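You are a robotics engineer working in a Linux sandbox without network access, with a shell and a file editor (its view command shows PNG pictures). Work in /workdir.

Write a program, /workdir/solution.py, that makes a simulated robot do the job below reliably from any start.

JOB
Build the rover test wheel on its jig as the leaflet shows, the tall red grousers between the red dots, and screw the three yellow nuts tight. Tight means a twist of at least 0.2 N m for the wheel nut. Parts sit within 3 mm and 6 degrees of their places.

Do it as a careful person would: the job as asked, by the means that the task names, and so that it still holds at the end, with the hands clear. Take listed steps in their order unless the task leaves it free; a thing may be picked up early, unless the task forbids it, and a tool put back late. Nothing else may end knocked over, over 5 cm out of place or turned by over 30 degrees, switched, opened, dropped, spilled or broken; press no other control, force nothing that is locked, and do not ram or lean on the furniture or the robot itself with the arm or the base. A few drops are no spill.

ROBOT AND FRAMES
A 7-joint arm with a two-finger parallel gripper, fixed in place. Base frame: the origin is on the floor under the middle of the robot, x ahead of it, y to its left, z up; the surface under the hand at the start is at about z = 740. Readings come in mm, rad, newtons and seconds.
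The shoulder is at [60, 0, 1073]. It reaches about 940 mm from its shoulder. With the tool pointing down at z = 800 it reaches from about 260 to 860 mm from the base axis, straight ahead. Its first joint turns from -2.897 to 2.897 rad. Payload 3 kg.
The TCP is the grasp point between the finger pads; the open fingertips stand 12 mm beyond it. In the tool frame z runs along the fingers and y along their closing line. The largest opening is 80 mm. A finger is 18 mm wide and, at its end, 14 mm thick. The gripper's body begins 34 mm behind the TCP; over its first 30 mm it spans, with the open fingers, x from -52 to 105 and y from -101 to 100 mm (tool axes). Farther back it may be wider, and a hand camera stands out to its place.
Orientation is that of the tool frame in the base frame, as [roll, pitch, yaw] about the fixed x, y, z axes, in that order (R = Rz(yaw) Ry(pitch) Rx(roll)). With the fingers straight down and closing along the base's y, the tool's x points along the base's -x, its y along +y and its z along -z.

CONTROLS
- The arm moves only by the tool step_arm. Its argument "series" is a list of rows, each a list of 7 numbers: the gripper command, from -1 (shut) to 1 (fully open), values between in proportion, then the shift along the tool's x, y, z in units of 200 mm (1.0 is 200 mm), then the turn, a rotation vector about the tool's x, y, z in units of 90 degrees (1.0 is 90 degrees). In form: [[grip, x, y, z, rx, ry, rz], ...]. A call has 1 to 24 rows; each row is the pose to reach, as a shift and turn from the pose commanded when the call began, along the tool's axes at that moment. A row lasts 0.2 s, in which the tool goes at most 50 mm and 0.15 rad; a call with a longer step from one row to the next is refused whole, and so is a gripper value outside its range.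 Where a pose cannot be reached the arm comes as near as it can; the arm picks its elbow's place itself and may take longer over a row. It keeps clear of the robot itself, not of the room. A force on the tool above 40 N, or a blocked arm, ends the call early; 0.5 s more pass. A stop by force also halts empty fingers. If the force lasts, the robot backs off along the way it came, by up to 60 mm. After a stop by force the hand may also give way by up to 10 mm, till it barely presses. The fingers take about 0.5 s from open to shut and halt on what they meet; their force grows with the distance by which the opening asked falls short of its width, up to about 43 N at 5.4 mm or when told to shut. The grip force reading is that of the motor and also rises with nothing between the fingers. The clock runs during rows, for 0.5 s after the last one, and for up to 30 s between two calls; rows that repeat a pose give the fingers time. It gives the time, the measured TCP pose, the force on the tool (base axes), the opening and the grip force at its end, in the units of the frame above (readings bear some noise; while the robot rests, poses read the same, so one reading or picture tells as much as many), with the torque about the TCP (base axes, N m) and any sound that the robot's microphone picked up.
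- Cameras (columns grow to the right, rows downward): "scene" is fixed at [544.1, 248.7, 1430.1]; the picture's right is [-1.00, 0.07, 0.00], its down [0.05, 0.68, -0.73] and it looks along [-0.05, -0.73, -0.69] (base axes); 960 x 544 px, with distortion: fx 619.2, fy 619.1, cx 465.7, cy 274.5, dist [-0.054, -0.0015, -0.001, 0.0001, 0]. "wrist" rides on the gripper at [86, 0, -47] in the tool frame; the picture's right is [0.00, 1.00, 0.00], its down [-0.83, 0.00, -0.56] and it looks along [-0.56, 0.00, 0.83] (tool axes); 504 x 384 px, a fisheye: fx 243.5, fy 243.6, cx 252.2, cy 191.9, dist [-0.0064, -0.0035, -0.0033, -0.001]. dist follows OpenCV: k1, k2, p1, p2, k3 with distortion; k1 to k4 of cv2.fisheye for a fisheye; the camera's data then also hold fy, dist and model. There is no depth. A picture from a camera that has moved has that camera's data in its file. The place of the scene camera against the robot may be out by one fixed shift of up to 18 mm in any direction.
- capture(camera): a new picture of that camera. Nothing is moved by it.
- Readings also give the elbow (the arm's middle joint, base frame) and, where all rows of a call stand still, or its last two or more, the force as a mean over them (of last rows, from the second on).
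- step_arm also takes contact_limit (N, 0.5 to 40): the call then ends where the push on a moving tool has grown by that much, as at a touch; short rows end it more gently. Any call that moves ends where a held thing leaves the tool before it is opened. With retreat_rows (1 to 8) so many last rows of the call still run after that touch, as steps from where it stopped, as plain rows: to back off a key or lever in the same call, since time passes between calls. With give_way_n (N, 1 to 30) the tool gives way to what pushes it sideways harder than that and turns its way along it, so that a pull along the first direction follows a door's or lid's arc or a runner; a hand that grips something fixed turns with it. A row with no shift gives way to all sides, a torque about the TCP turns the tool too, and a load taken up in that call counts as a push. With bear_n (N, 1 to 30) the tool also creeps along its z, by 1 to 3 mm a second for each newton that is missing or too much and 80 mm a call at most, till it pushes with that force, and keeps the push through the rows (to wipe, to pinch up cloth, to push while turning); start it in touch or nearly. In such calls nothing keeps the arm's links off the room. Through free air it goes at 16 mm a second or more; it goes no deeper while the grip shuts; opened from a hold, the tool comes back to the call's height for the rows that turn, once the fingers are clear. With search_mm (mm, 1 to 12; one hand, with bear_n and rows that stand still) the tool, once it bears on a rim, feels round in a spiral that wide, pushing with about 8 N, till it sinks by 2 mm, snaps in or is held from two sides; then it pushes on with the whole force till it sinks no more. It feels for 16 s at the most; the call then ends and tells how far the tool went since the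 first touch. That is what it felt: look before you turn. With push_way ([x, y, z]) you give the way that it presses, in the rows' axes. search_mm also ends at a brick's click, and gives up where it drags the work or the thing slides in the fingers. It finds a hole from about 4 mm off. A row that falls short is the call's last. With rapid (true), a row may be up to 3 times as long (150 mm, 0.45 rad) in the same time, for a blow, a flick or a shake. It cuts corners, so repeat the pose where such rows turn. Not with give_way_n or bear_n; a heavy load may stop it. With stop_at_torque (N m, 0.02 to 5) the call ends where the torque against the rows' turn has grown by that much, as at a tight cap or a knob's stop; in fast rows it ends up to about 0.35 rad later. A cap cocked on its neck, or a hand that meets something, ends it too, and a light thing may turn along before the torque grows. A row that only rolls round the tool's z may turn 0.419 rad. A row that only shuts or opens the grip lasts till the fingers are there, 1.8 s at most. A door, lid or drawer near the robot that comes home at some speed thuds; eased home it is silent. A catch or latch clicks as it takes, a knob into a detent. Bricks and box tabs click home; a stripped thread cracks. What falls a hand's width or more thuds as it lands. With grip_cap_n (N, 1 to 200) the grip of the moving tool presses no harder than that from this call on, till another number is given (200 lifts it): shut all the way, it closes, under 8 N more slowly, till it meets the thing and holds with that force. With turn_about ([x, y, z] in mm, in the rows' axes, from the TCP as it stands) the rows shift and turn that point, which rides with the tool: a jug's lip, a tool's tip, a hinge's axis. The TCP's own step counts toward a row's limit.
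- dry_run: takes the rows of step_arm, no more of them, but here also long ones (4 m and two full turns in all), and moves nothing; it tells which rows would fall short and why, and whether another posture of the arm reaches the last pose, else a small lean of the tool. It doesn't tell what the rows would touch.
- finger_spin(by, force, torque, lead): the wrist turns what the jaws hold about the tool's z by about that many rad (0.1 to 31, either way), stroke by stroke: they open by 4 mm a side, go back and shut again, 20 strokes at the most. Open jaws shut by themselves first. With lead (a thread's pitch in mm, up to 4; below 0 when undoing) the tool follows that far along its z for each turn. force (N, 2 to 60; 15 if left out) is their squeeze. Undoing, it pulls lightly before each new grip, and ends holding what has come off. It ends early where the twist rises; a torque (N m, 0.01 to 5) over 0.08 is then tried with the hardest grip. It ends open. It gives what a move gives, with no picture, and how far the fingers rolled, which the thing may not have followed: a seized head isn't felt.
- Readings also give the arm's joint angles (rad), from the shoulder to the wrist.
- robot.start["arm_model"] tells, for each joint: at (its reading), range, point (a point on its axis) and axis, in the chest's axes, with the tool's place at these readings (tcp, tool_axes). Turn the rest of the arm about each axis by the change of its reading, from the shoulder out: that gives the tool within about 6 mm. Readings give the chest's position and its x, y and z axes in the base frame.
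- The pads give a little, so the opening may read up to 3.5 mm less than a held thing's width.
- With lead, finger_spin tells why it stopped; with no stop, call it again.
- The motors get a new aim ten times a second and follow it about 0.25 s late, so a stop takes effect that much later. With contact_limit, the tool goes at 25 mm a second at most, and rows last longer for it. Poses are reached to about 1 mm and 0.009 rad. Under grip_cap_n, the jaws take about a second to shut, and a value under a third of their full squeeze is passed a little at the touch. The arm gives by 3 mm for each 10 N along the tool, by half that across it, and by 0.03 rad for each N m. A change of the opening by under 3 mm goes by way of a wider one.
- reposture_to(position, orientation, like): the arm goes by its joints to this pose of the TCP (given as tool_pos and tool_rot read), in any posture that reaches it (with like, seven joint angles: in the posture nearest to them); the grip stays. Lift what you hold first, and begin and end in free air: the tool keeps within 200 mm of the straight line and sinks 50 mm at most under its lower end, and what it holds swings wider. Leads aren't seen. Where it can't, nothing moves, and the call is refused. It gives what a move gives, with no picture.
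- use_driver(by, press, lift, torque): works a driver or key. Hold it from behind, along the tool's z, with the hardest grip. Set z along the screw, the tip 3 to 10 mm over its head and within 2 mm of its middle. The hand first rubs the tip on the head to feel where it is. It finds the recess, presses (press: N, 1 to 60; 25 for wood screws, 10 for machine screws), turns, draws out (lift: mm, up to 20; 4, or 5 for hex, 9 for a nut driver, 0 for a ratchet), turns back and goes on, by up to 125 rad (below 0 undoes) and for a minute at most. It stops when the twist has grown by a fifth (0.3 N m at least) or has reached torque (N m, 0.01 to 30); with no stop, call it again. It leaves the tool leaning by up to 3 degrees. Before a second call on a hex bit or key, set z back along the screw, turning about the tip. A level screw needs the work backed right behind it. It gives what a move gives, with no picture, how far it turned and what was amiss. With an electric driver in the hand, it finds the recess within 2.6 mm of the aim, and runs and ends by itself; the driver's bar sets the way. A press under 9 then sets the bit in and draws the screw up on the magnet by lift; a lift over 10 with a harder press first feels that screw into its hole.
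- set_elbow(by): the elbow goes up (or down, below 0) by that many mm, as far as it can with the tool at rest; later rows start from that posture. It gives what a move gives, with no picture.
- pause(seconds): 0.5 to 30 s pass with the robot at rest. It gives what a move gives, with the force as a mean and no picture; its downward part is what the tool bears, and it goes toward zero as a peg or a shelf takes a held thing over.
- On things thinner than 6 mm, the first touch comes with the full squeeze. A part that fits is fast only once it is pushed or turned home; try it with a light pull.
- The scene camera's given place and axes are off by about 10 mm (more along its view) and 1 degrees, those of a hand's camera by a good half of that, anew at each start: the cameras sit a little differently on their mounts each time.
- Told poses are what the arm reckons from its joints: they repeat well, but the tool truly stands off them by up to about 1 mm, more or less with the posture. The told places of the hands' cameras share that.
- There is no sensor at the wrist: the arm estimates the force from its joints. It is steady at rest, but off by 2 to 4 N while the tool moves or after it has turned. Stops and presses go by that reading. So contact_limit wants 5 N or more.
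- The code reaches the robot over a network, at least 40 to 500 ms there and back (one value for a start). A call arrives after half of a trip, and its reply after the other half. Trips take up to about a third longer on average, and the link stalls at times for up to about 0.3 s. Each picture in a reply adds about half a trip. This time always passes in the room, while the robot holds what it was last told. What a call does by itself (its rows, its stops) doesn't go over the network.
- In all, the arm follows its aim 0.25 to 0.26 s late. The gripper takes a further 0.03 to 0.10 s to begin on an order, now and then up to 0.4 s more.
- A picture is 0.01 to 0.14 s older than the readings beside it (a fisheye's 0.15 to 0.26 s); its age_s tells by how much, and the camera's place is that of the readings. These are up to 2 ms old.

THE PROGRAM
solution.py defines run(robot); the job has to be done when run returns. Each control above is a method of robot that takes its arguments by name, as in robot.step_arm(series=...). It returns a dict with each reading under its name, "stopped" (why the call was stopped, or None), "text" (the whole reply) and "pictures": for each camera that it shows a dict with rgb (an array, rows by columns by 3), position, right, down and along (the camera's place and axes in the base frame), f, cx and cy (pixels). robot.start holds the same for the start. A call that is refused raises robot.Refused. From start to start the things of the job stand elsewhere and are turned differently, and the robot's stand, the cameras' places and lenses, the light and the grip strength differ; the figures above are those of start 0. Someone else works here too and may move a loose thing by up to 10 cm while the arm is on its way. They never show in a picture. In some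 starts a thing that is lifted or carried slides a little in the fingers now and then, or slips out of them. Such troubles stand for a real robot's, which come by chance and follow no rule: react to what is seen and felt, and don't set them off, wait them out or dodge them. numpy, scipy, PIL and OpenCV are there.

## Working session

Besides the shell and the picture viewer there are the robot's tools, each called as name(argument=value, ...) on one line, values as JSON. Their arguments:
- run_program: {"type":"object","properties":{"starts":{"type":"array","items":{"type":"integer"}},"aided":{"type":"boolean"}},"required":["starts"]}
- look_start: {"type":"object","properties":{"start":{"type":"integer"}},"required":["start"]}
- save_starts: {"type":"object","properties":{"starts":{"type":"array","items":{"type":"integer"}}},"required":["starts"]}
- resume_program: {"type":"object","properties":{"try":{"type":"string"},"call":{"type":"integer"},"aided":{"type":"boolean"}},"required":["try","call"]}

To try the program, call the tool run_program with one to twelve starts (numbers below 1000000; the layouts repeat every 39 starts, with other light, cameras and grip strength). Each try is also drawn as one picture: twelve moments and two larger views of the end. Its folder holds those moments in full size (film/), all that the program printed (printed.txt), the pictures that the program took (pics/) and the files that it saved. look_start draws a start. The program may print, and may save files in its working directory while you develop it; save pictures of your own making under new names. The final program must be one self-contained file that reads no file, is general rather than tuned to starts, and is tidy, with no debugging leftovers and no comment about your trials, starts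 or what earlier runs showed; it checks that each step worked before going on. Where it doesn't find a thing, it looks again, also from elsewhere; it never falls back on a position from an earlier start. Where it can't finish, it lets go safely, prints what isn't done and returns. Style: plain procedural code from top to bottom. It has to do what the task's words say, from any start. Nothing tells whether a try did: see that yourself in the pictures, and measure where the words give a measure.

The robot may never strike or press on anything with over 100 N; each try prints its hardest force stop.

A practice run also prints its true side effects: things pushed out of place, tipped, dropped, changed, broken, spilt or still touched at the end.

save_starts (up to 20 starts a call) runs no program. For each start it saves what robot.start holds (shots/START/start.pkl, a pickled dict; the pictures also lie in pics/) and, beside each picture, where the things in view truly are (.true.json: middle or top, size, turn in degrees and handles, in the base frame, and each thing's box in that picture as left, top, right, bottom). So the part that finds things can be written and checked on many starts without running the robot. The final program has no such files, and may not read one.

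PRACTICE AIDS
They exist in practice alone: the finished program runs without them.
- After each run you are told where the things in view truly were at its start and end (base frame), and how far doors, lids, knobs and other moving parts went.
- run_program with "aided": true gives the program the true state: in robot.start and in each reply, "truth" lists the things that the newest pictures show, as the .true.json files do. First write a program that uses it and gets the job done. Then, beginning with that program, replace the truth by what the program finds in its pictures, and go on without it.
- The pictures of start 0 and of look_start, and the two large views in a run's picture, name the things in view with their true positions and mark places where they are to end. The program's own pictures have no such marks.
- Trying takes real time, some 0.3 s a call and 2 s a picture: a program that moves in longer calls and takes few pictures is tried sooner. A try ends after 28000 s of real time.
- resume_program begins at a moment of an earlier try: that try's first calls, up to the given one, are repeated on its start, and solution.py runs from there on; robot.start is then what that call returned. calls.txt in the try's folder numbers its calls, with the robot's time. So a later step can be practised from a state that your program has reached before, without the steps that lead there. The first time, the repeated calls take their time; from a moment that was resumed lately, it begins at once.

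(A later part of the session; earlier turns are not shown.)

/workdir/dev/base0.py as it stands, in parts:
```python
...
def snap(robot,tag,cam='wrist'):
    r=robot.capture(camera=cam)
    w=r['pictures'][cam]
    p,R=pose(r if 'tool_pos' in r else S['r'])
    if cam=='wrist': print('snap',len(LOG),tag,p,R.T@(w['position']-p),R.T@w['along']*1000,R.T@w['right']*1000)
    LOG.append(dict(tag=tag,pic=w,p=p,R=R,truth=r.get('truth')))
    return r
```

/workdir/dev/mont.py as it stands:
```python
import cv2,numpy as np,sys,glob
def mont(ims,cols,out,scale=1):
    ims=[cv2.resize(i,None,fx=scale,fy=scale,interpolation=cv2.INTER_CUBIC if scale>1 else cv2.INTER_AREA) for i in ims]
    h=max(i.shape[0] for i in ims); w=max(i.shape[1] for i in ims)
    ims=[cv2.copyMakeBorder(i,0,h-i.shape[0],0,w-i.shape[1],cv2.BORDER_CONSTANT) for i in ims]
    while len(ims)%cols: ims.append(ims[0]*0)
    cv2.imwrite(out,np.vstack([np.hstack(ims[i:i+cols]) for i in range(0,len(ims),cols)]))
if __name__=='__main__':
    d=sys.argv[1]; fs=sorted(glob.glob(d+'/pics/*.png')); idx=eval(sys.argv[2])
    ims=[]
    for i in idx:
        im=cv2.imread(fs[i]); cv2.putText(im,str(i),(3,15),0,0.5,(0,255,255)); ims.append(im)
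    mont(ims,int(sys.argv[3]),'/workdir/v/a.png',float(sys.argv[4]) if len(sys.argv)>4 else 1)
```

View /workdir/v/a.png

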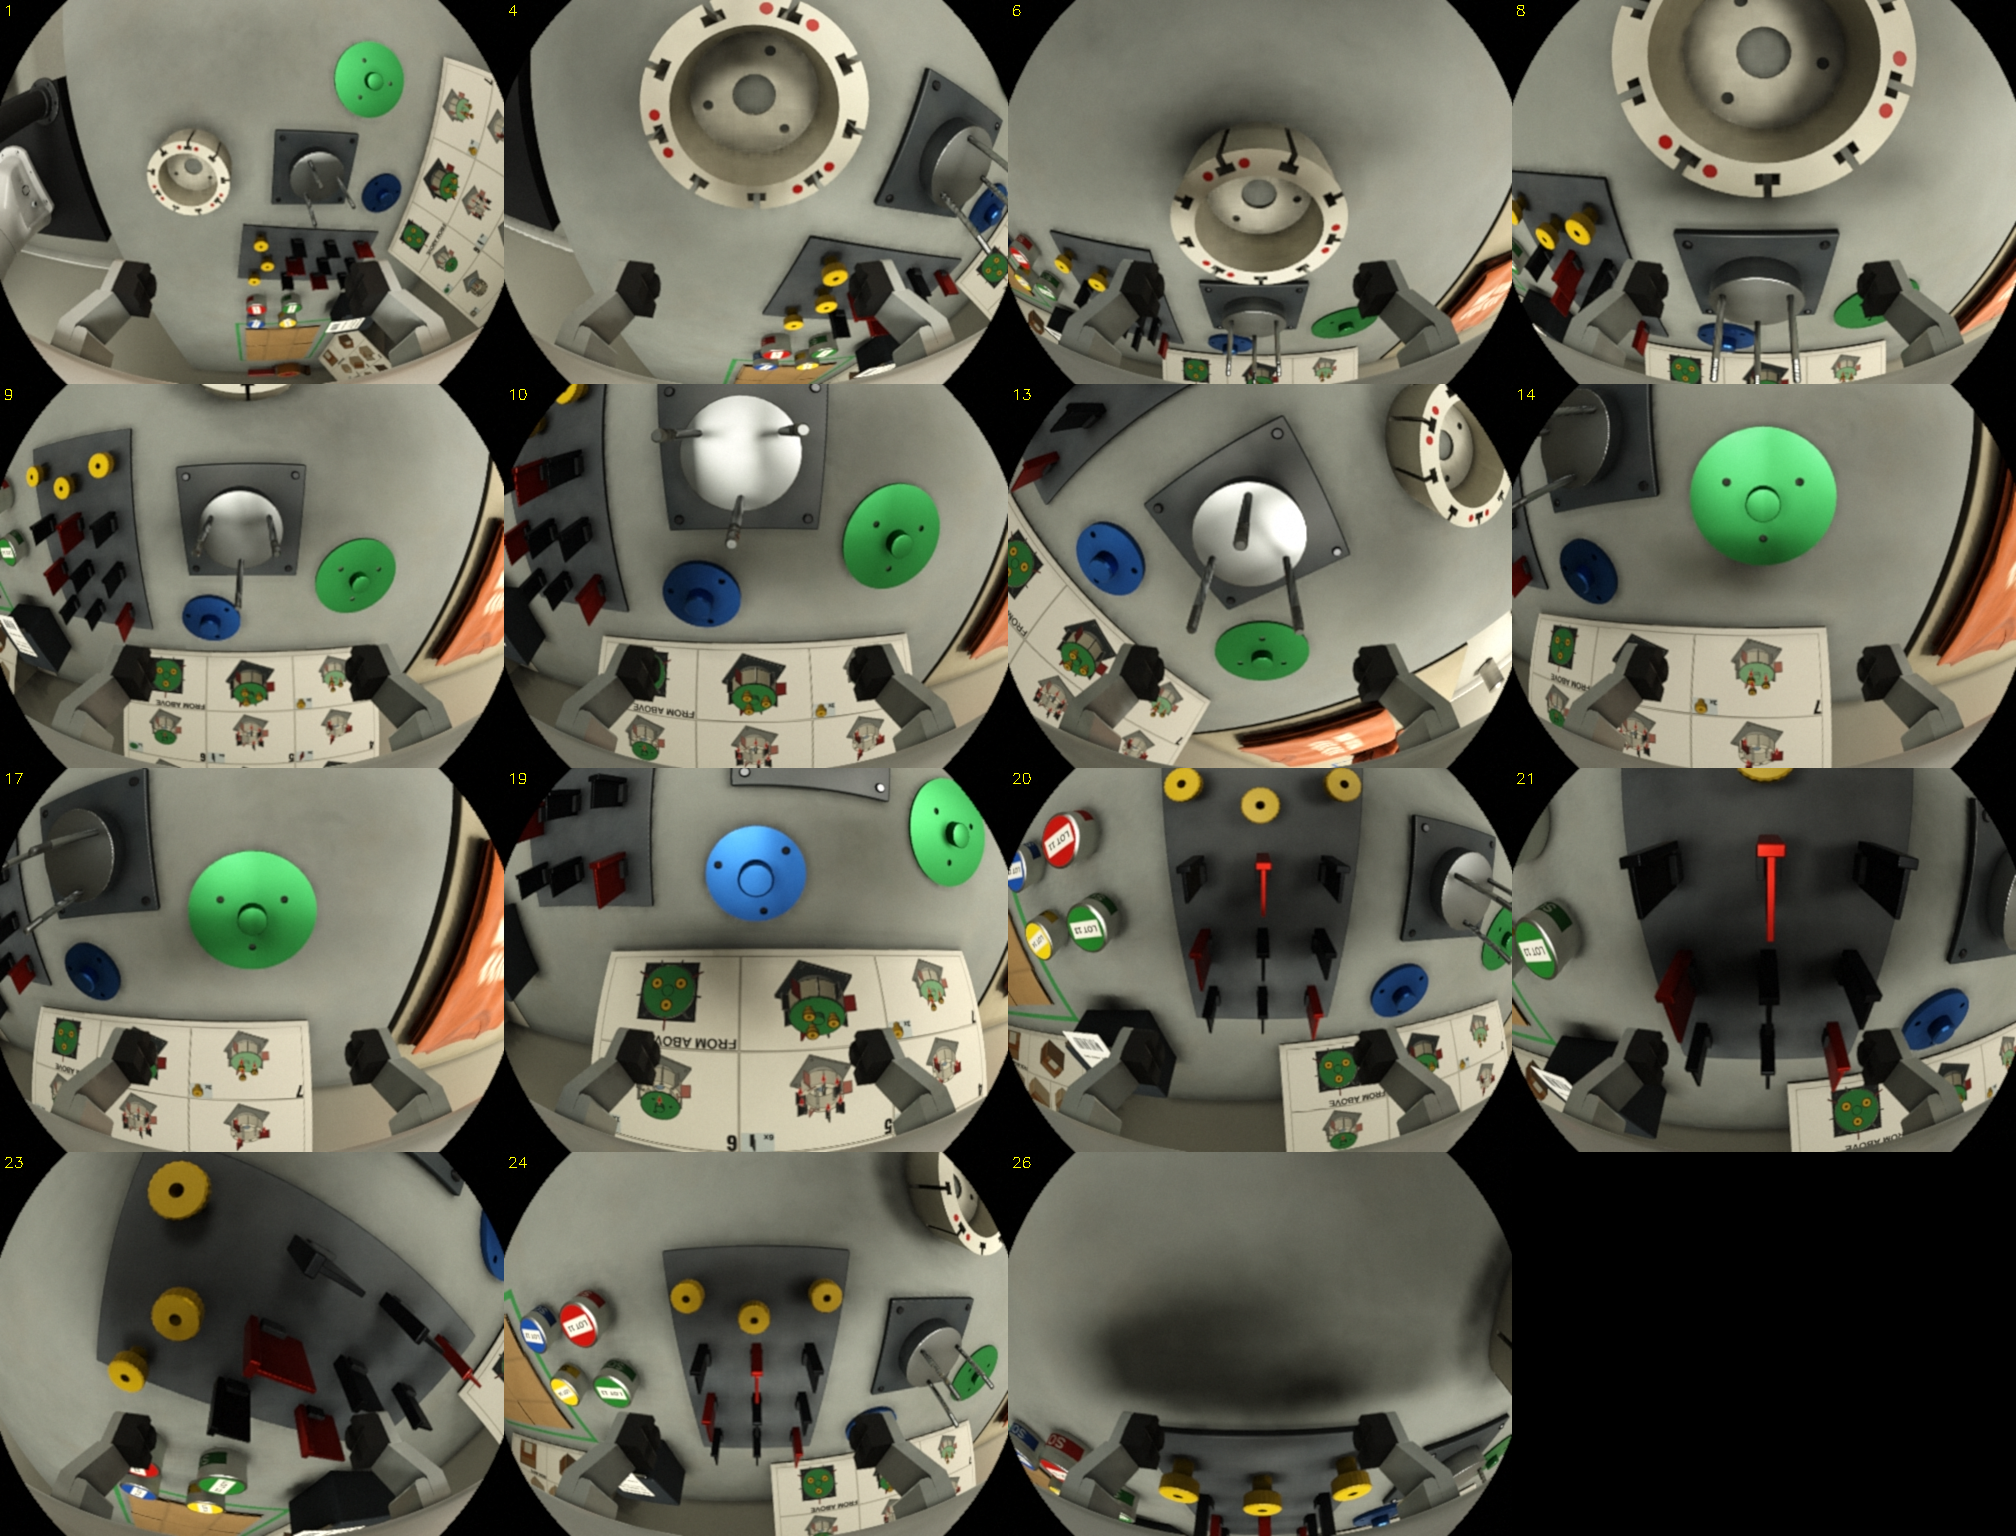

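```bash
cd /workdir; cat > dev/cam0.py <<'E'
import numpy as np, cv2, pickle
from scipy.spatial.transform import Rotation as Ro
from scipy.optimize import least_squares
np.set_printoptions(precision=2,suppress=True,linewidth=200)
def camof(pic,cal=np.zeros(6)):
    R=np.column_stack([pic['right'],pic['down'],pic['along']]); u,_,v=np.linalg.svd(R); R=u@v
    return dict(p=pic['position']+R@cal[:3],R=R@Ro.from_rotvec(cal[3:6]/1000).as_matrix(),f=np.array([pic['f'],pic['fy']])*(1+(cal[6]/1000 if len(cal)>6 else 0)),c=np.array([pic['cx'],pic['cy']])+(cal[7:9] if len(cal)>7 else 0),k=pic['dist']+(np.r_[cal[9]/1000,0,0,0] if len(cal)>9 else 0),rgb=pic['rgb'])
def proj(c,P):
    X=(np.asarray(P,float)-c['p'])@c['R']; r=np.hypot(X[...,0],X[...,1])+1e-9
    t=np.arctan2(r,X[...,2]); k=c['k']; t2=t*t
    d=t*(1+t2*(k[0]+t2*(k[1]+t2*(k[2]+t2*k[3]))))
    return X[...,:2]*(d/r)[...,None]*c['f']+c['c']
def ray(c,uv):
    m=(np.asarray(uv,float)-c['c'])/c['f']; d=np.hypot(m[...,0],m[...,1])+1e-9; t=d.copy(); k=c['k']
    for _ in range(8): t2=t*t; t=d/(1+t2*(k[0]+t2*(k[1]+t2*(k[2]+t2*k[3]))))
    return np.concatenate([m*(np.sin(t)/d)[...,None],np.cos(t)[...,None]],-1)@c['R'].T
def onz(c,uv,z):
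    r=ray(c,uv); return c['p']+r*((z-c['p'][2])/r[...,2])[...,None]
def ortho(c,o,ex,ey,nx,ny,res):
    a,b=np.meshgrid((np.arange(nx)-(nx-1)/2)*res,(np.arange(ny)-(ny-1)/2)*res)
    uv=proj(c,np.array(o)+a[...,None]*np.array(ex)+b[...,None]*np.array(ey)).astype(np.float32)
    return cv2.remap(c['rgb'],uv[...,0],uv[...,1],cv2.INTER_CUBIC)
def grid(im,res,step=5):
    im=im[...,::-1].copy(); ny,nx=im.shape[:2]
    for k in range(-40,41):
        x=int(round((nx-1)/2+k*step/res)); y=int(round((ny-1)/2+k*step/res))
        if 0<=x<nx: im[::6,x]=(255,255,0); cv2.putText(im,str(k*step),(x+1,10),0,0.35,(0,255,255))
        if 0<=y<ny: im[y,::6]=(255,255,0); cv2.putText(im,str(-k*step),(1,y-1),0,0.35,(0,255,255))
    return im
E
cat > dev/t1.py <<'E'
from cam0 import *
L=pickle.load(open('../runs/004_start10/log.pkl','rb'))
obs=[]
for i,l in enumerate(L[:7]):
    c=camof(l['pic']); im=c['rgb'].astype(np.float32)
    red=(im[...,0]-im[...,1])/(im[...,0]+im[...,1]+10)
    n,lab,st,ce=cv2.connectedComponentsWithStats((red>0.2).astype(np.uint8))
    for j in range(1,n):
        P=onz(c,ce[j],790); d=P[:2]-[-21,449]
        if 40<np.hypot(*d)<66 and st[j,4]>4 and st[j,1]>1:
            m=cv2.dilate((lab==j).astype(np.uint8),np.ones((5,5)))>0
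            w=np.clip(im[...,0]*0.96-im[...,1],0,None)*m; yy,xx=np.nonzero(m); w=w[m]
            obs.append((i,np.degrees(np.arctan2(d[1],d[0])),np.array([xx@w,yy@w])/w.sum()))
print([(o[0],round(o[1])) for o in obs])
ang=np.array([o[1] for o in obs if o[0]==0])
ids=[np.argmin(abs((o[1]-ang+180)%360-180)) for o in obs]
def res(x,n):
    cal=x[:n]; P=np.c_[x[n+1:].reshape(6,2),np.full(6,x[n])]
    return np.concatenate([proj(camof(L[o[0]]['pic'],cal),P[k])-o[2] for o,k in zip(obs,ids)])
for n in(6,7,9,10):
    x0=np.r_[np.zeros(n),790,(np.c_[np.cos(np.radians(ang)),np.sin(np.radians(ang))]*53+[-21,449]).ravel()]
    s=least_squares(res,x0,args=(n,)); print(n,s.x[:n+1],np.std(s.fun))
    P=s.x[n+1:].reshape(6,2); d=P-P.mean(0); print(P.mean(0),np.hypot(*d.T),np.degrees(np.arctan2(d[:,1],d[:,0])))
    r=s.fun.reshape(-1,2)
    print([ (r[[o[0]==i for o in obs]].mean(0)) for i in range(7)])
E
cd dev; python3 t1.py
```

```text
[(0, -79), (0, -57), (0, -171), (0, 163), (0, 33), (0, 59), (1, -58), (1, -168), (1, 166), (1, 32), (1, 58), (2, -174), (2, 163), (2, -87), (2, -62), (2, 69), (2, 41), (3, -50), (3, 35), (3, -74), (3, 58), (3, 155), (3, -176), (4, -80), (4, -57), (4, -172), (4, 162), (4, 35), (4, 61), (5, -80), (5, -57), (5, -169), (5, 164), (5, 32), (5, 59), (6, -168), (6, 167), (6, 31), (6, 58)]
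6 [ -0.01   6.75   5.93  13.07   9.51   0.78 791.45] 0.16294277620933909
[-20.43 449.08] [52.04 52.05 52.1  52.11 52.06 52.06] [ -80.89  -55.87 -175.88  159.09   39.05   64.06]
[array([-0.06, -0.02]), array([0.17, 0.11]), array([-0.18, -0.08]), array([ 0.06, -0.18]), array([-0.1,  0.1]), array([ 0.26, -0.  ]), array([-0.18,  0.12])]
7 [ -0.02   6.79   6.33  13.15   9.58   0.9   -3.47 791.5 ] 0.15880315309257265
[-20.43 449.08] [52.07 52.08 52.12 52.13 52.09 52.09] [ -80.9   -55.88 -175.89  159.08   39.06   64.06]
[array([-0.07,  0.03]), array([0.17, 0.14]), array([-0.17, -0.08]), array([ 0.06, -0.18]), array([-0.09,  0.03]), array([ 0.26, -0.  ]), array([-0.18,  0.1 ])]
9 [ -0.01   6.96   6.16   2.81   9.96   1.02  -2.19   0.12   2.71 791.47] 0.15087913028103425
[-20.43 449.08] [52.03 52.06 52.11 52.12 52.08 52.11] [ -80.9   -55.9  -175.85  159.1    39.04   64.06]
[array([-0.07,  0.06]), array([0.16, 0.13]), array([-0.17, -0.07]), array([ 0.04, -0.18]), array([-0.09,  0.03]), array([ 0.25, -0.  ]), array([-0.17,  0.08])]
10 [ -0.03   6.91   6.37   4.41   9.41   1.06  -2.93  -0.05   2.26  -1.78 791.47] 0.14966576226102948
[-20.43 449.09] [52.03 52.07 52.11 52.12 52.08 52.09] [ -80.9   -55.9  -175.86  159.09   39.05   64.06]
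[array([-0.08,  0.04]), array([0.17, 0.14]), array([-0.17, -0.07]), array([ 0.04, -0.17]), array([-0.09,  0.03]), array([ 0.26, -0.  ]), array([-0.17,  0.08])]
```

```bash
cd /workdir/dev; cat > t2.py <<'E'
from cam0 import *
L=pickle.load(open('../runs/004_start10/log.pkl','rb'))
L=[l for i,l in enumerate(L) if i!=13]
Rs=[l['R'].T@camof(l['pic'])['R'] for l in L]
St=[pickle.load(open(f'../shots/{i}/start.pkl','rb')) for i in range(40)]
Rs2=[Ro.from_euler('xyz',s['tool_rot']).as_matrix().T@camof(s['pictures']['wrist'])['R'] for s in St]
np.set_printoptions(precision=5)
M=Ro.from_matrix(Rs).mean(); print(M.as_matrix()); print(Ro.from_matrix(Rs2).mean().as_matrix())
np.set_printoptions(precision=2)
a=np.arctan2(.5625,.8268); print(np.degrees(a))
M=np.array([[0,1,0],[-np.cos(a),0,-np.sin(a)],[-np.sin(a),0,np.cos(a)]]).T
A=[];b=[]
for l in L:
    R=camof(l['pic'])['R']@M.T
    A.append(np.c_[R,np.eye(3)]); b.append(l['pic']['position']-l['p'])
    print(Ro.from_matrix(R@np.diag([-1.,1,-1])).as_euler('xyz',degrees=True),end=' ')
x=np.linalg.lstsq(np.vstack(A),np.concatenate(b),rcond=None)[0]; print(x); print((np.vstack(A)@x-np.concatenate(b)).reshape(-1,3).T)
o=[]
for s in St:
    w=s['pictures']['wrist']; R=camof(w)['R']@M.T
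    o.append(w['position']-s['tool_pos']-R@[85.7,0,-46.6])
print(np.array(o).T)
E
python3 t2.py
```

```text
[[-0.00051 -0.8265  -0.56293]
 [ 1.      -0.00067  0.00008]
 [-0.00044 -0.56293  0.8265 ]]
[[ 0.00003 -0.82676 -0.56256]
 [ 1.       0.00009 -0.00007]
 [ 0.0001  -0.56256  0.82676]]
34.22877881718976
[ 0.09  0.1  90.02] [ 0.08  0.15 90.02] [ 0.15 -0.17  9.99] [ -0.16  -0.01 169.9 ] [-0.06 -0.06 90.1 ] [ 0.15 24.99 90.12] [ 0.03  0.19 89.84] [ 0.02  0.12 89.89] [-0.01  0.12 89.88] [-0.01  0.1  89.89] [-0.08  0.14 29.92] [ -0.18  -0.22 150.  ] [-0.17  0.14 90.06] [-0.11 -0.04 90.09] [-0.11 -0.01 90.06] [-0.11 -0.02 90.06] [-0.14 -0.05 90.05] [-0.18 -0.11 83.95] [-0.16 -0.11 83.98] [-0.16 -0.14 84.01] [ 0.18 -0.03 19.96] [ 0.16  0.08 83.9 ] [ 0.02 -0.09 83.93] [ 0.01 -0.11 83.94] [-0.01 -0.09 83.93] [ -0.08 -20.1   89.92] [ 85.77  -0.17 -48.17   0.98   0.24  -0.09]
[[ 0.06 -0.06  0.22  0.23  0.15 -0.1   0.03  0.09  0.06 -0.02 -0.21  0.02  0.1  -0.01  0.06 -0.05  0.01 -0.25 -0.19  0.04  0.25 -0.32 -0.21 -0.    0.36 -0.26]
 [-0.05  0.19 -0.15  0.04  0.52  0.05 -0.08  0.07  0.17 -0.05 -0.08  0.18  0.09 -0.17 -0.04 -0.05 -0.08  0.05 -0.06 -0.08  0.05 -0.21 -0.04 -0.46  0.06  0.14]
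 [ 0.03 -0.19  0.03  0.17 -0.21 -0.19 -0.04 -0.04  0.37 -0.06  0.09  0.16  0.4   0.02  0.16  0.06 -0.2  -0.09 -0.19 -0.43  0.04  0.11 -0.05  0.13  0.05 -0.12]]
[[-1.15  1.    1.18  1.16  1.15 -0.56 -0.95  1.26 -1.17  0.38  0.74  0.32  0.95  0.45  0.7  -1.37  0.84 -1.17  1.    1.06 -0.8   0.32 -1.79  0.87 -1.06 -0.97 -1.11  0.67  0.65 -0.8   0.78 -1.66
   0.74  0.69  1.12 -0.64 -0.25 -1.48 -1.37 -0.36]
 [ 0.46  1.12  0.66 -0.89  0.2   1.09 -0.7   1.13 -0.39 -0.71 -0.17 -1.03  0.34 -1.27  0.91  0.64 -1.24  0.36 -0.05  0.11  0.81  1.25 -0.02 -0.37  0.14 -1.19  0.61  0.99  0.98 -0.97  1.36 -0.74
  -0.85  0.88 -0.21 -1.42 -1.28 -0.56 -0.18 -0.89]
 [ 1.51  1.4   1.46  1.35  1.6   1.68  1.4   1.73  1.17 -1.74  1.1   1.54  1.39  1.21  1.8   1.75  1.67  1.37  1.5   1.2   1.11  1.24  1.72  1.05  1.38  1.56  1.17  1.44  1.22  1.19  1.57  1.49
   1.68  1.6   1.54  1.7   1.29  1.64  1.45  1.18]]
```

```bash
cd /workdir/dev; cat > t3.py <<'E'
from cam0 import *
from mont import mont
L=pickle.load(open('../runs/004_start10/log.pkl','rb'))
cal=np.array([ -0.01,6.75,5.93,13.07,9.51,0.78])
C=[camof(l['pic'],cal) for l in L]
for c in C: c['p']=c['p']-[1,0.2,1.45]
X,Y,Z=np.eye(3)
def top(i,p,res,n=600,a=0):
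    e=np.array([np.cos(np.radians(a)),np.sin(np.radians(a)),0]); return grid(ortho(C[i],p,e,-np.cross(Z,e),n,n,res),res,5 if res<0.12 else 10)
def side(i,p,res,n=600,e=None):
    if e is None: d=np.array(p)-C[i]['p']; e=np.cross(d,Z); e/=np.linalg.norm(e)
    return grid(ortho(C[i],p,e,-Z,n,n,res),res,5 if res<0.12 else 10)
if __name__=='__main__':
  rc=np.array([-21.43,448.88]); u=lambda a: np.array([np.cos(np.radians(a)),np.sin(np.radians(a))])
  mont([top(6,[*(rc+55*u(91.6)),790],0.05,a=91.6),top(1,[*rc,745],0.16,a=51.6),top(1,[*rc,790],0.22,a=51.6),
      side(4,[*(rc+60*u(-108.4)),765],0.1,e=np.r_[u(-18.4),0]),side(6,[-25,635,800],0.25),side(24,[184,570,760],0.07)],3,'../v/a.png')
E
python3 t3.py
```

```text
(no output)
```

View /workdir/v/a.png

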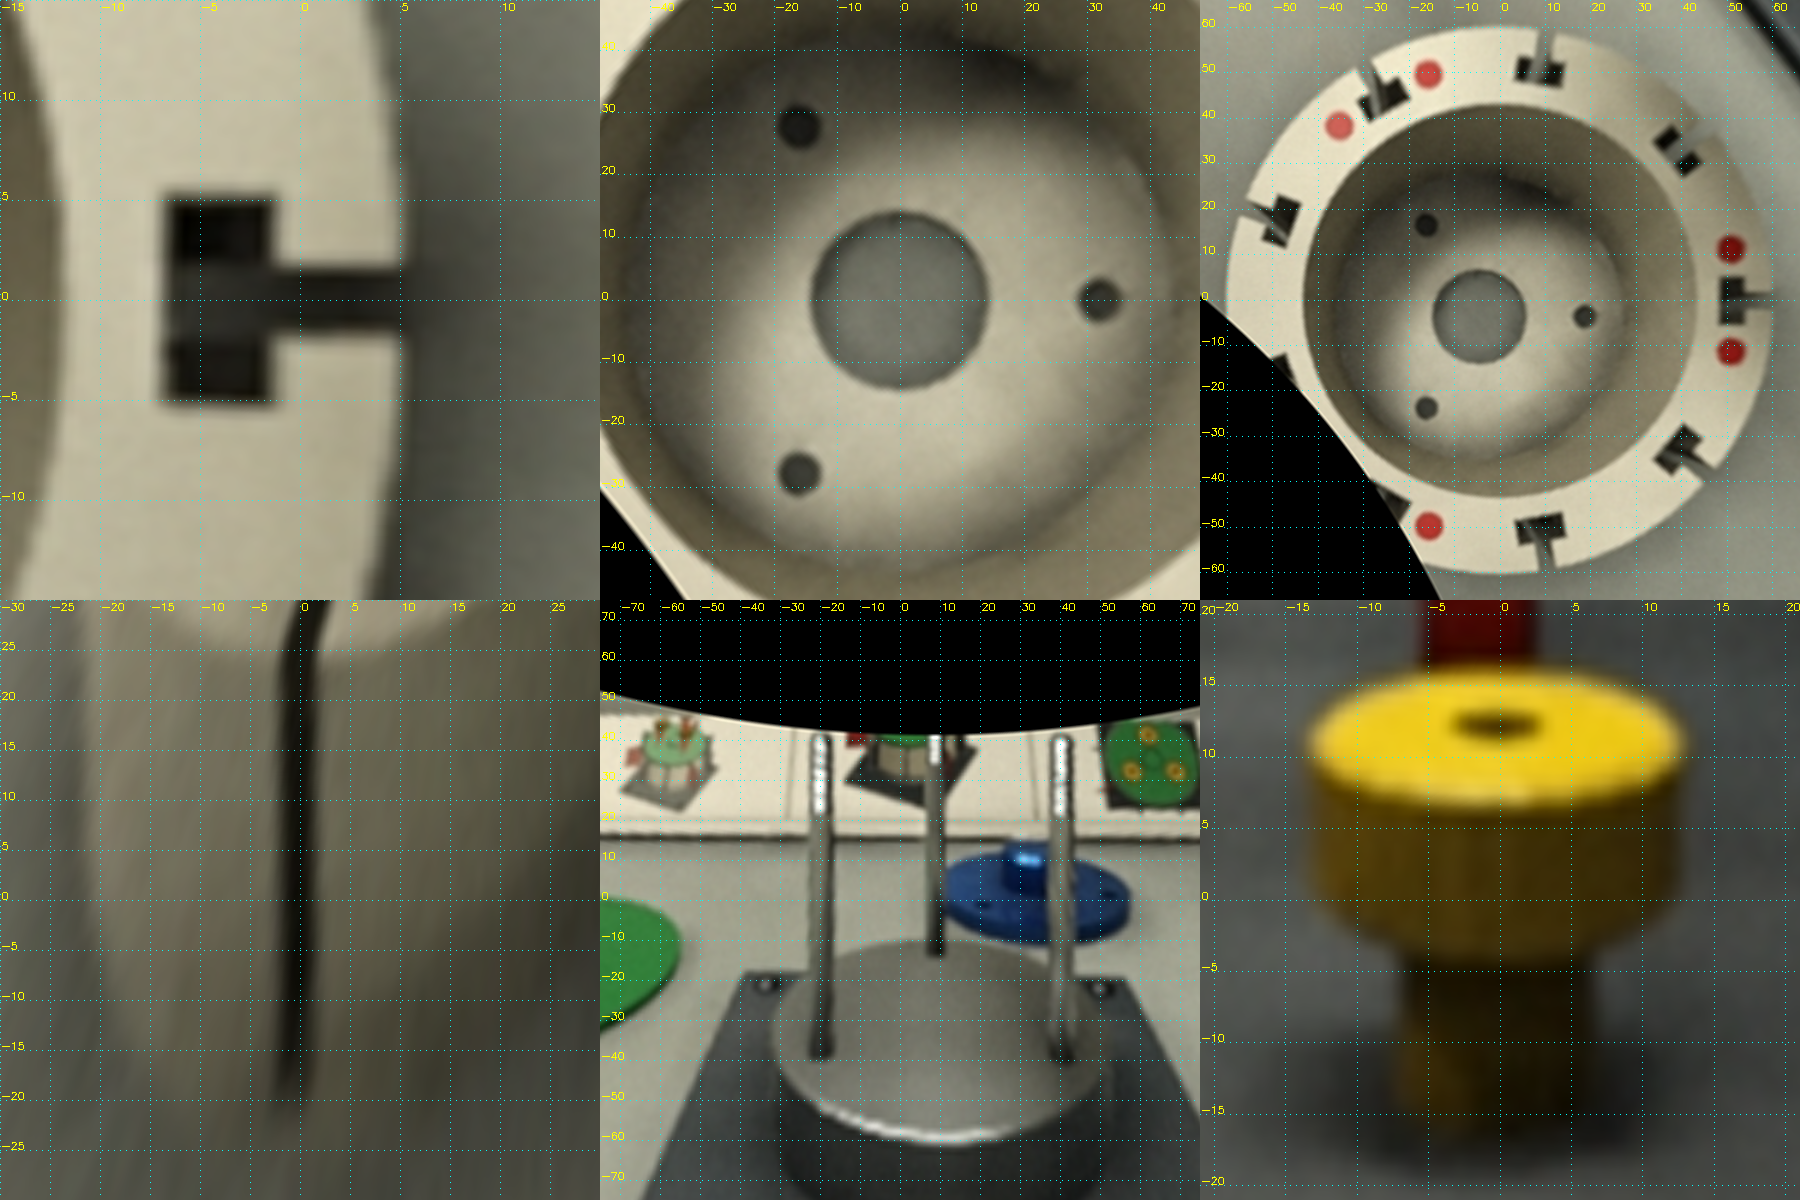

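```bash
cd /workdir/dev; cat > t4.py <<'E'
from t3 import *
from scipy.ndimage import map_coordinates, gaussian_filter1d
def circ(c,r,z,n=48):
    a=np.arange(n)*2*np.pi/n; return np.c_[c[0]+r*np.cos(a),c[1]+r*np.sin(a),np.full(n,z)],np.c_[-np.sin(a),np.cos(a),0*a]
def line(a,b,n=10):
    a=np.array(a,float);b=np.array(b,float);t=np.linspace(.15,.85,n)[:,None]; return a+(b-a)*t,np.tile((b-a)/np.linalg.norm(b-a),(n,1))
def search(c,P,T,w):
    uv=proj(c,P); t=proj(c,P+T*.1)-uv; t/=np.linalg.norm(t,axis=1)[:,None]; n=np.c_[-t[:,1],t[:,0]]
    s=np.arange(-w-1,w+1.01,.25); q=(uv[:,None]+s[None,:,None]*n[:,None]).astype(np.float32)
    v=cv2.remap(c['rgb'].astype(np.float32),q[...,0],q[...,1],cv2.INTER_CUBIC)
    g=np.linalg.norm(gaussian_filter1d(v,2,axis=1,order=1),axis=2)[:,3:-3]*4; s=s[3:-3]
    k=g.argmax(1); ok=(k>0)&(k<len(s)-1)&(g.max(1)>3)&(uv[:,1]>4)&(uv[:,1]<255)&(abs(uv[:,0]-252)<220); k=np.clip(k,1,len(s)-2); i=np.arange(len(k))
    d=(g[i,k-1]-g[i,k+1])/(2*(g[i,k-1]-2*g[i,k]+g[i,k+1])-1e-9)
    return uv+n*(s[k]+.25*np.clip(d,-1,1))[:,None],n,ok
def fit(model,x,views,ws=(5,3,2,1.5,1.5)):
    x=np.array(x,float)
    cat=lambda x,c:[np.vstack(q) for q in zip(*model(x,c))]
    for w in ws:
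        M=[search(C[i],*cat(x,C[i]),w) for i in views]
        f=lambda x:np.concatenate([((proj(C[i],cat(x,C[i])[0])-m[0])*m[1]).sum(1)[m[2]] for i,m in zip(views,M)])
        s=least_squares(f,x,loss='cauchy',f_scale=.4); x=s.x
    print(x,np.median(abs(s.fun)),len(s.fun)); return x
U=lambda a: np.array([np.cos(np.radians(a)),np.sin(np.radians(a))])
def disc(x,c): return [circ(x[:2],x[3],x[4]),circ(x[:2],x[5],x[6])]+[circ(x[:2]+x[7]*U(x[2]+k*120),x[8],x[4],16) for k in range(3)]
if __name__=='__main__':
  print('keeper');xk=fit(disc,[-164,710,90,58,743,12,757,32,3.5],[12,13,14,15,8,7,11])
  print('flange');xf=fit(disc,[30,776,102,41,746,14,764,32,3.5],[16,17,8,7,11,10,9])
  print('rim');fit(lambda x,c:[circ(x[:2],x[3],x[4]),circ(x[:2],x[5],x[4]),circ(x[:2],x[9],x[6])]+[circ(x[:2]+x[7]*U(x[2]+k*120),x[8],x[6],16) for k in range(3)],[-21.4,448.9,51.6,60,790,43,745,32,3.5,14.3],range(7))
  def jig(x,c):
    cs=[np.r_[x[:2]+x[5]*2**.5*U(x[2]+45+90*k),x[6]] for k in range(5)]
    return [circ(x[:2],x[3],x[4])]+[line(cs[k],cs[k+1],20) for k in range(4)]
  print('jig');xj=fit(jig,[-15,645,0,40,768,65,748],[7,8,9,10,11],(12,8,5,3,2,2))
  mont([top(8,[*xj[:2],xj[4]],.16),top(8,[*xj[:2],845],.16),side(9,[*xj[:2]+[0,32],815],.16),side(14,[*xk[:2],750],.1),top(19,[188,627,791],.08,a=84),side(21,[188,627,768],.1,e=np.r_[U(84),0])],3,'../v/a.png')
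E
python3 t4.py
```

```text
keeper
[-164.56  710.25   90.31   57.79  744.38   12.38  756.46   31.85    3.34] 0.29648939144606423 753
flange
[ 30.06 776.17 102.38  40.95 747.98  11.96 764.01  31.92   3.16] 0.1968906108055683 771
rim
[-21.43 448.89  51.62  60.2  789.88  43.36 744.48  32.09   3.41  14.42] 0.15074134236882353 1229
jig
[-15.31 637.14  -0.04  41.51 769.01  65.17 745.93] 0.19040855057489503 599
```

View /workdir/v/a.png

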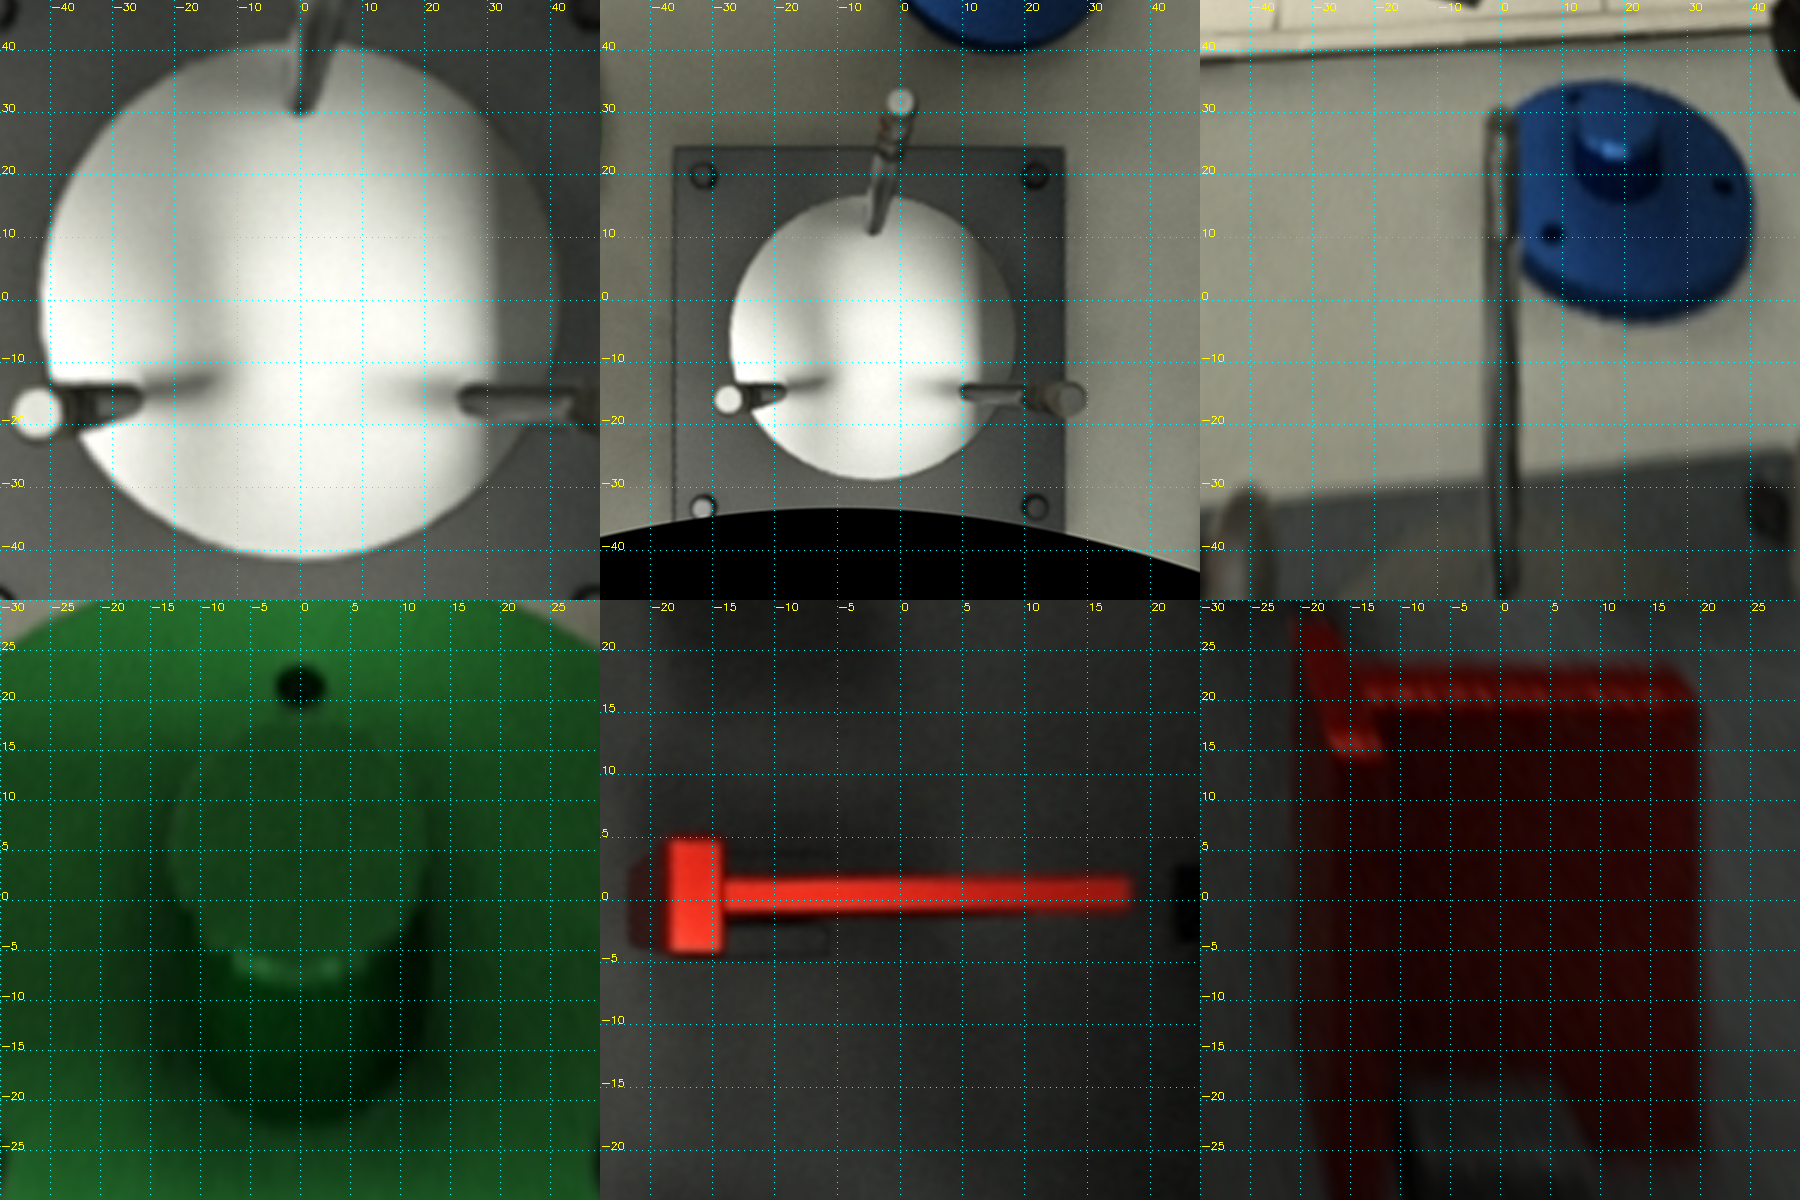

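```bash
cd /workdir; df -h . | tail -1; cat > dev/base1.py <<'E'
import numpy as np, pickle, time, os, sys
from scipy.spatial.transform import Rotation as Ro
np.set_printoptions(precision=2,suppress=True,linewidth=200)
S={'g':1.0}
LOG=[]
a_=np.radians(34.233); MC=np.array([[0,1,0],[-np.cos(a_),0,-np.sin(a_)],[-np.sin(a_),0,np.cos(a_)]]).T
def pose(r): return np.array(r['tool_pos'],float),Ro.from_euler('xyz',r['tool_rot']).as_matrix()
def down(yaw,lean=0.0):
    return (Ro.from_euler('z',yaw,degrees=True)*Ro.from_euler('y',-lean,degrees=True)).as_matrix()@np.diag([-1.,1,-1])
def show(r,tag=''):
    print(tag,'t',r['t'],'p',r['tool_pos'],'F',r['contact_force'],'T',r['torque'],'op',r['opening'],r['grasp_force'],r['stopped'],{k:v for k,v in r.items() if k not in('t','tool_pos','tool_rot','contact_force','torque','opening','grasp_force','stopped','text','pictures','truth','joint angles','elbow','chest position','chest axes','mean force',"joints allow a turn about the tool's z of")})
def goto(robot,p,R=None,op=None,step=45,turn=0.14,hold=0,quiet=False,**kw):
    p=np.array(p,float)
    if R is None: R=S['R']
    if op is not None: S['g']=op/40-1
    while True:
        p0,R0=S['p'],S['R']
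        d=R0.T@(p-p0); w=Ro.from_matrix(R0.T@R).as_rotvec()
        n=max(1,int(np.ceil(max(np.linalg.norm(d)/step,np.linalg.norm(w)/turn))))
        m=min(n,24-hold)
        rows=[[S['g'],*(d*k/n/200),*(w*k/n/(np.pi/2))] for k in range(1,m+1)]
        rows+=[rows[-1]]*hold
        r=robot.step_arm(series=[[float(x) for x in q] for q in rows],**kw)
        S['p']=p0+R0@d*m/n; S['R']=R0@Ro.from_rotvec(w*m/n).as_matrix(); S['r']=r
        pm,Rm=pose(r)
        if not quiet: show(r)
        if r['stopped'] or np.linalg.norm(pm-S['p'])>3:
            S['p'],S['R']=pm,Rm
            return r
        if m==n: return r
def snap(robot,tag,cam='wrist'):
    r=robot.capture(camera=cam)
    w=r['pictures'][cam]
    LOG.append(dict(tag=tag,pic=w,r=S['r'],truth=r.get('truth')))
    if cam=='wrist':
        R=Ro.from_matrix(np.column_stack([w['right'],w['down'],w['along']])).as_matrix()@MC.T
        p=w['position']-R@[85.7,0,-46.6]-[1,.2,1.45]
        print('snap',len(LOG)-1,tag,'p',p,'err',p-S['p'],Ro.from_matrix(R@S['R'].T).as_rotvec()*1000,'read',pose(S['r'])[0]-p)
        return p,R
E
cat dev/base1.py > solution.py; cat >> solution.py <<'E'
def run(robot):
    S['p'],S['R']=pose(robot.start)
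    P=np.array([-15,600,920.])
    goto(robot,P,down(90),op=0,quiet=True); snap(robot,'a')
    S['r']=robot.pause(seconds=1); snap(robot,'a+1')
    S['r']=robot.pause(seconds=3); snap(robot,'a+3')
    for d in [(.3,0,0)]*4+[(-.3,0,0)]*4+[(0,.3,0)]*3+[(0,-.3,0)]*3+[(0,0,-5)]*2+[(0,0,10),(0,0,-10),(0,0,10),(0.3,0,-10)]:
        P=P+d; goto(robot,P,quiet=True); snap(robot,str(d))
    for y in (180,270,300,315,330,345,200,60,-10,-30,-45,-60):
        r=goto(robot,P,down(y),turn=0.4 if 0 else .14,quiet=True); print(y,r['joint angles'],r['elbow'],r['stopped'],r['t']); snap(robot,str(y))
        if y in(180,270,315,-10): snap(robot,'s','scene')
    pickle.dump(LOG,open('log.pkl','wb'))
E
```

```text
/dev/vda        252G  1.5G   80G   2% /
```

run_program(starts=[10])

```text
start 10: the program ran to its end; ended at 59 s after 74 calls; force stops 0; side effects: none; picture: runs/005_start10/film.png
truly, at the start (base frame, mm): hub flange middle [30.0, 776.0, 752.0], turned 12.0 degrees; slotted rim middle [-21.0, 449.0, 765.0], turned -38.0 degrees; tall grouser middle [188.0, 627.0, 768.0], turned 84.0 degrees; low grouser middle [135.0, 626.0, 768.0], turned 84.0 degrees; low grouser middle [239.0, 616.0, 768.0], turned 84.0 degrees; tall grouser middle [246.0, 688.0, 768.0], turned 84.0 degrees; low grouser middle [142.0, 693.0, 768.0], turned 84.0 degrees; low grouser middle [194.0, 688.0, 768.0], turned 84.0 degrees; tall grouser middle [149.0, 765.0, 768.0], turned 84.0 degrees; low grouser middle [200.0, 754.0, 768.0], turned 84.0 degrees; low grouser middle [252.0, 749.0, 768.0], turned 84.0 degrees; keeper disc middle [-164.0, 710.0, 748.0], turned 0.0 degrees; wheel nut middle [125.0, 556.0, 759.0], turned 174.0 degrees; wheel nut middle [184.0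, 570.0, 759.0], turned 31.0 degrees; wheel nut middle [235.0, 545.0, 759.0], turned 174.0 degrees; parts board middle [191.0, 655.0, 748.0], turned -6.0 degrees
truly, at the end (base frame, mm): hub flange middle [30.0, 776.0, 752.0], turned 12.0 degrees; slotted rim middle [-21.0, 449.0, 765.0], turned -38.0 degrees; tall grouser middle [188.0, 627.0, 768.0], turned 84.0 degrees; low grouser middle [135.0, 626.0, 768.0], turned 84.0 degrees; low grouser middle [239.0, 616.0, 768.0], turned 84.0 degrees; tall grouser middle [246.0, 688.0, 768.0], turned 84.0 degrees; low grouser middle [142.0, 693.0, 768.0], turned 84.0 degrees; low grouser middle [194.0, 688.0, 768.0], turned 84.0 degrees; tall grouser middle [149.0, 765.0, 768.0], turned 84.0 degrees; low grouser middle [200.0, 754.0, 768.0], turned 84.0 degrees; low grouser middle [252.0, 749.0, 768.0], turned 84.0 degrees; keeper disc middle [-164.0, 710.0, 748.0], turned 0.0 degrees; wheel nut middle [125.0, 556.0, 759.0], turned 174.0 degrees; wheel nut middle [184.0, 570.0, 759.0], turned 31.0 degrees; wheel nut middle [235.0, 545.0, 759.0], turned 174.0 degrees; parts board middle [191.0, 655.0, 748.0], turned -6.0 degrees
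.83 920.02] err [ 0.32 -0.17  0.02] [-1.46  1.9  -2.48] read [-0.12 -0.03 -0.22]
snap 22 (0.3, 0, -10) p [-14.5  599.47 910.12] err [ 0.2  -0.53  0.12] [-2.74  2.26 -2.38] read [0.   0.43 0.28]
180 [1.571, 0.374, 0.131, 2.007, -0.07, 0.766, -1.398] [49.1, 192.1, 1337.0] None 32.3
snap 23 180 p [-15.23 599.61 910.02] err [-0.53 -0.39  0.02] [ 0.18 -1.46 -1.2 ] read [ 0.33 -0.01  0.08]
270 [1.323, 0.4, 0.389, 2.004, -0.216, 0.775, -2.875] [76.8, 195.0, 1333.9] None 35.7
snap 25 270 p [-14.9  600.07 909.84] err [-0.2   0.07 -0.16] [ 3.6  -2.01  0.02] read [ 0.   -0.17  0.26]
300 [1.257, 0.412, 0.459, 2.0, -0.253, 0.785, -3.377] [85.0, 196.2, 1332.9] None 37.5
snap 27 300 p [-14.31 599.98 909.82] err [ 0.39 -0.02 -0.18] [-0.39  1.4   2.82] read [-0.39 -0.08  0.18]
315 [1.208, 0.422, 0.511, 2.0, -0.286, 0.791, -3.616] [91.9, 197.1, 1332.0] None 38.7
snap 28 315 p [-14.84 599.69 910.01] err [-0.14 -0.31  0.01] [0.14 0.49 1.42] read [-0.16  0.01  0.19]
330 [0.801, 0.621, 0.97, 1.969, -0.658, 0.904, -3.643] [166.0, 207.0, 1302.9] None 40.3
snap 30 330 p [-14.89 600.18 909.35] err [-0.19  0.18 -0.65] [-0.13  1.46 -0.83] read [0.29 0.02 0.25]
345 [0.55, 1.145, 1.419, 1.911, -1.204, 1.302, -3.641] [267.2, 222.9, 1191.9] None 42.2
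snap 31 345 p [-16.17 599.41 910.02] err [-1.47 -0.59  0.02] [-2.82 -0.05 -2.11] read [ 0.17  0.09 -0.12]
200 [0.628, 0.857, 1.22, 1.939, -0.939, 1.073, -1.222] [222.9, 214.0, 1258.1] None 47.6
snap 32 200 p [-14.97 600.34 910.25] err [-0.27  0.34  0.25] [-0.71  1.04  0.25] read [-0.03 -0.24  0.15]
60 [0.885, 0.553, 0.867, 1.979, -0.553, 0.862, 1.009] [145.1, 204.0, 1313.8] None 52.2
snap 33 60 p [-15.09 599.89 910.06] err [-0.39 -0.11  0.06] [ 0.31  2.53 -1.05] read [0.09 0.21 0.14]
-10 [1.173, 0.431, 0.546, 2.0, -0.305, 0.792, 2.072] [96.0, 197.2, 1331.1] None 54.9
snap 34 -10 p [-14.37 599.6  909.5 ] err [ 0.33 -0.4  -0.5 ] [-0.49  4.23 -4.68] read [-0.33 -0.    0.1 ]
-30 [2.08, 0.401, -0.403, 2.005, 0.222, 0.777, 2.072] [-5.8, 184.1, 1334.0] None 56.5
snap 36 -30 p [-15.34 599.88 909.8 ] err [-0.64 -0.12 -0.2 ] [ 1.92 -0.44  0.59] read [ 0.64 -0.38  0.5 ]
-45 [2.571, 0.604, -0.949, 1.972, 0.641, 0.899, 2.07] [-87.7, 175.0, 1306.0] None 57.7
snap 37 -45 p [-15.54 599.83 909.8 ] err [-0.84 -0.17 -0.2 ] [-1.29  7.02 -3.47] read [ 0.54 -0.03  0.6 ]
-60 [2.615, 0.641, -1.002, 1.97, 0.688, 0.915, 2.073] [-99.0, 173.0, 1300.1] None 58.7
snap 38 -60 p [-14.71 600.02 910.03] err [-0.01  0.02  0.03] [  4.97  -0.33 226.21] read [ 0.31 -0.32  0.27]
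```

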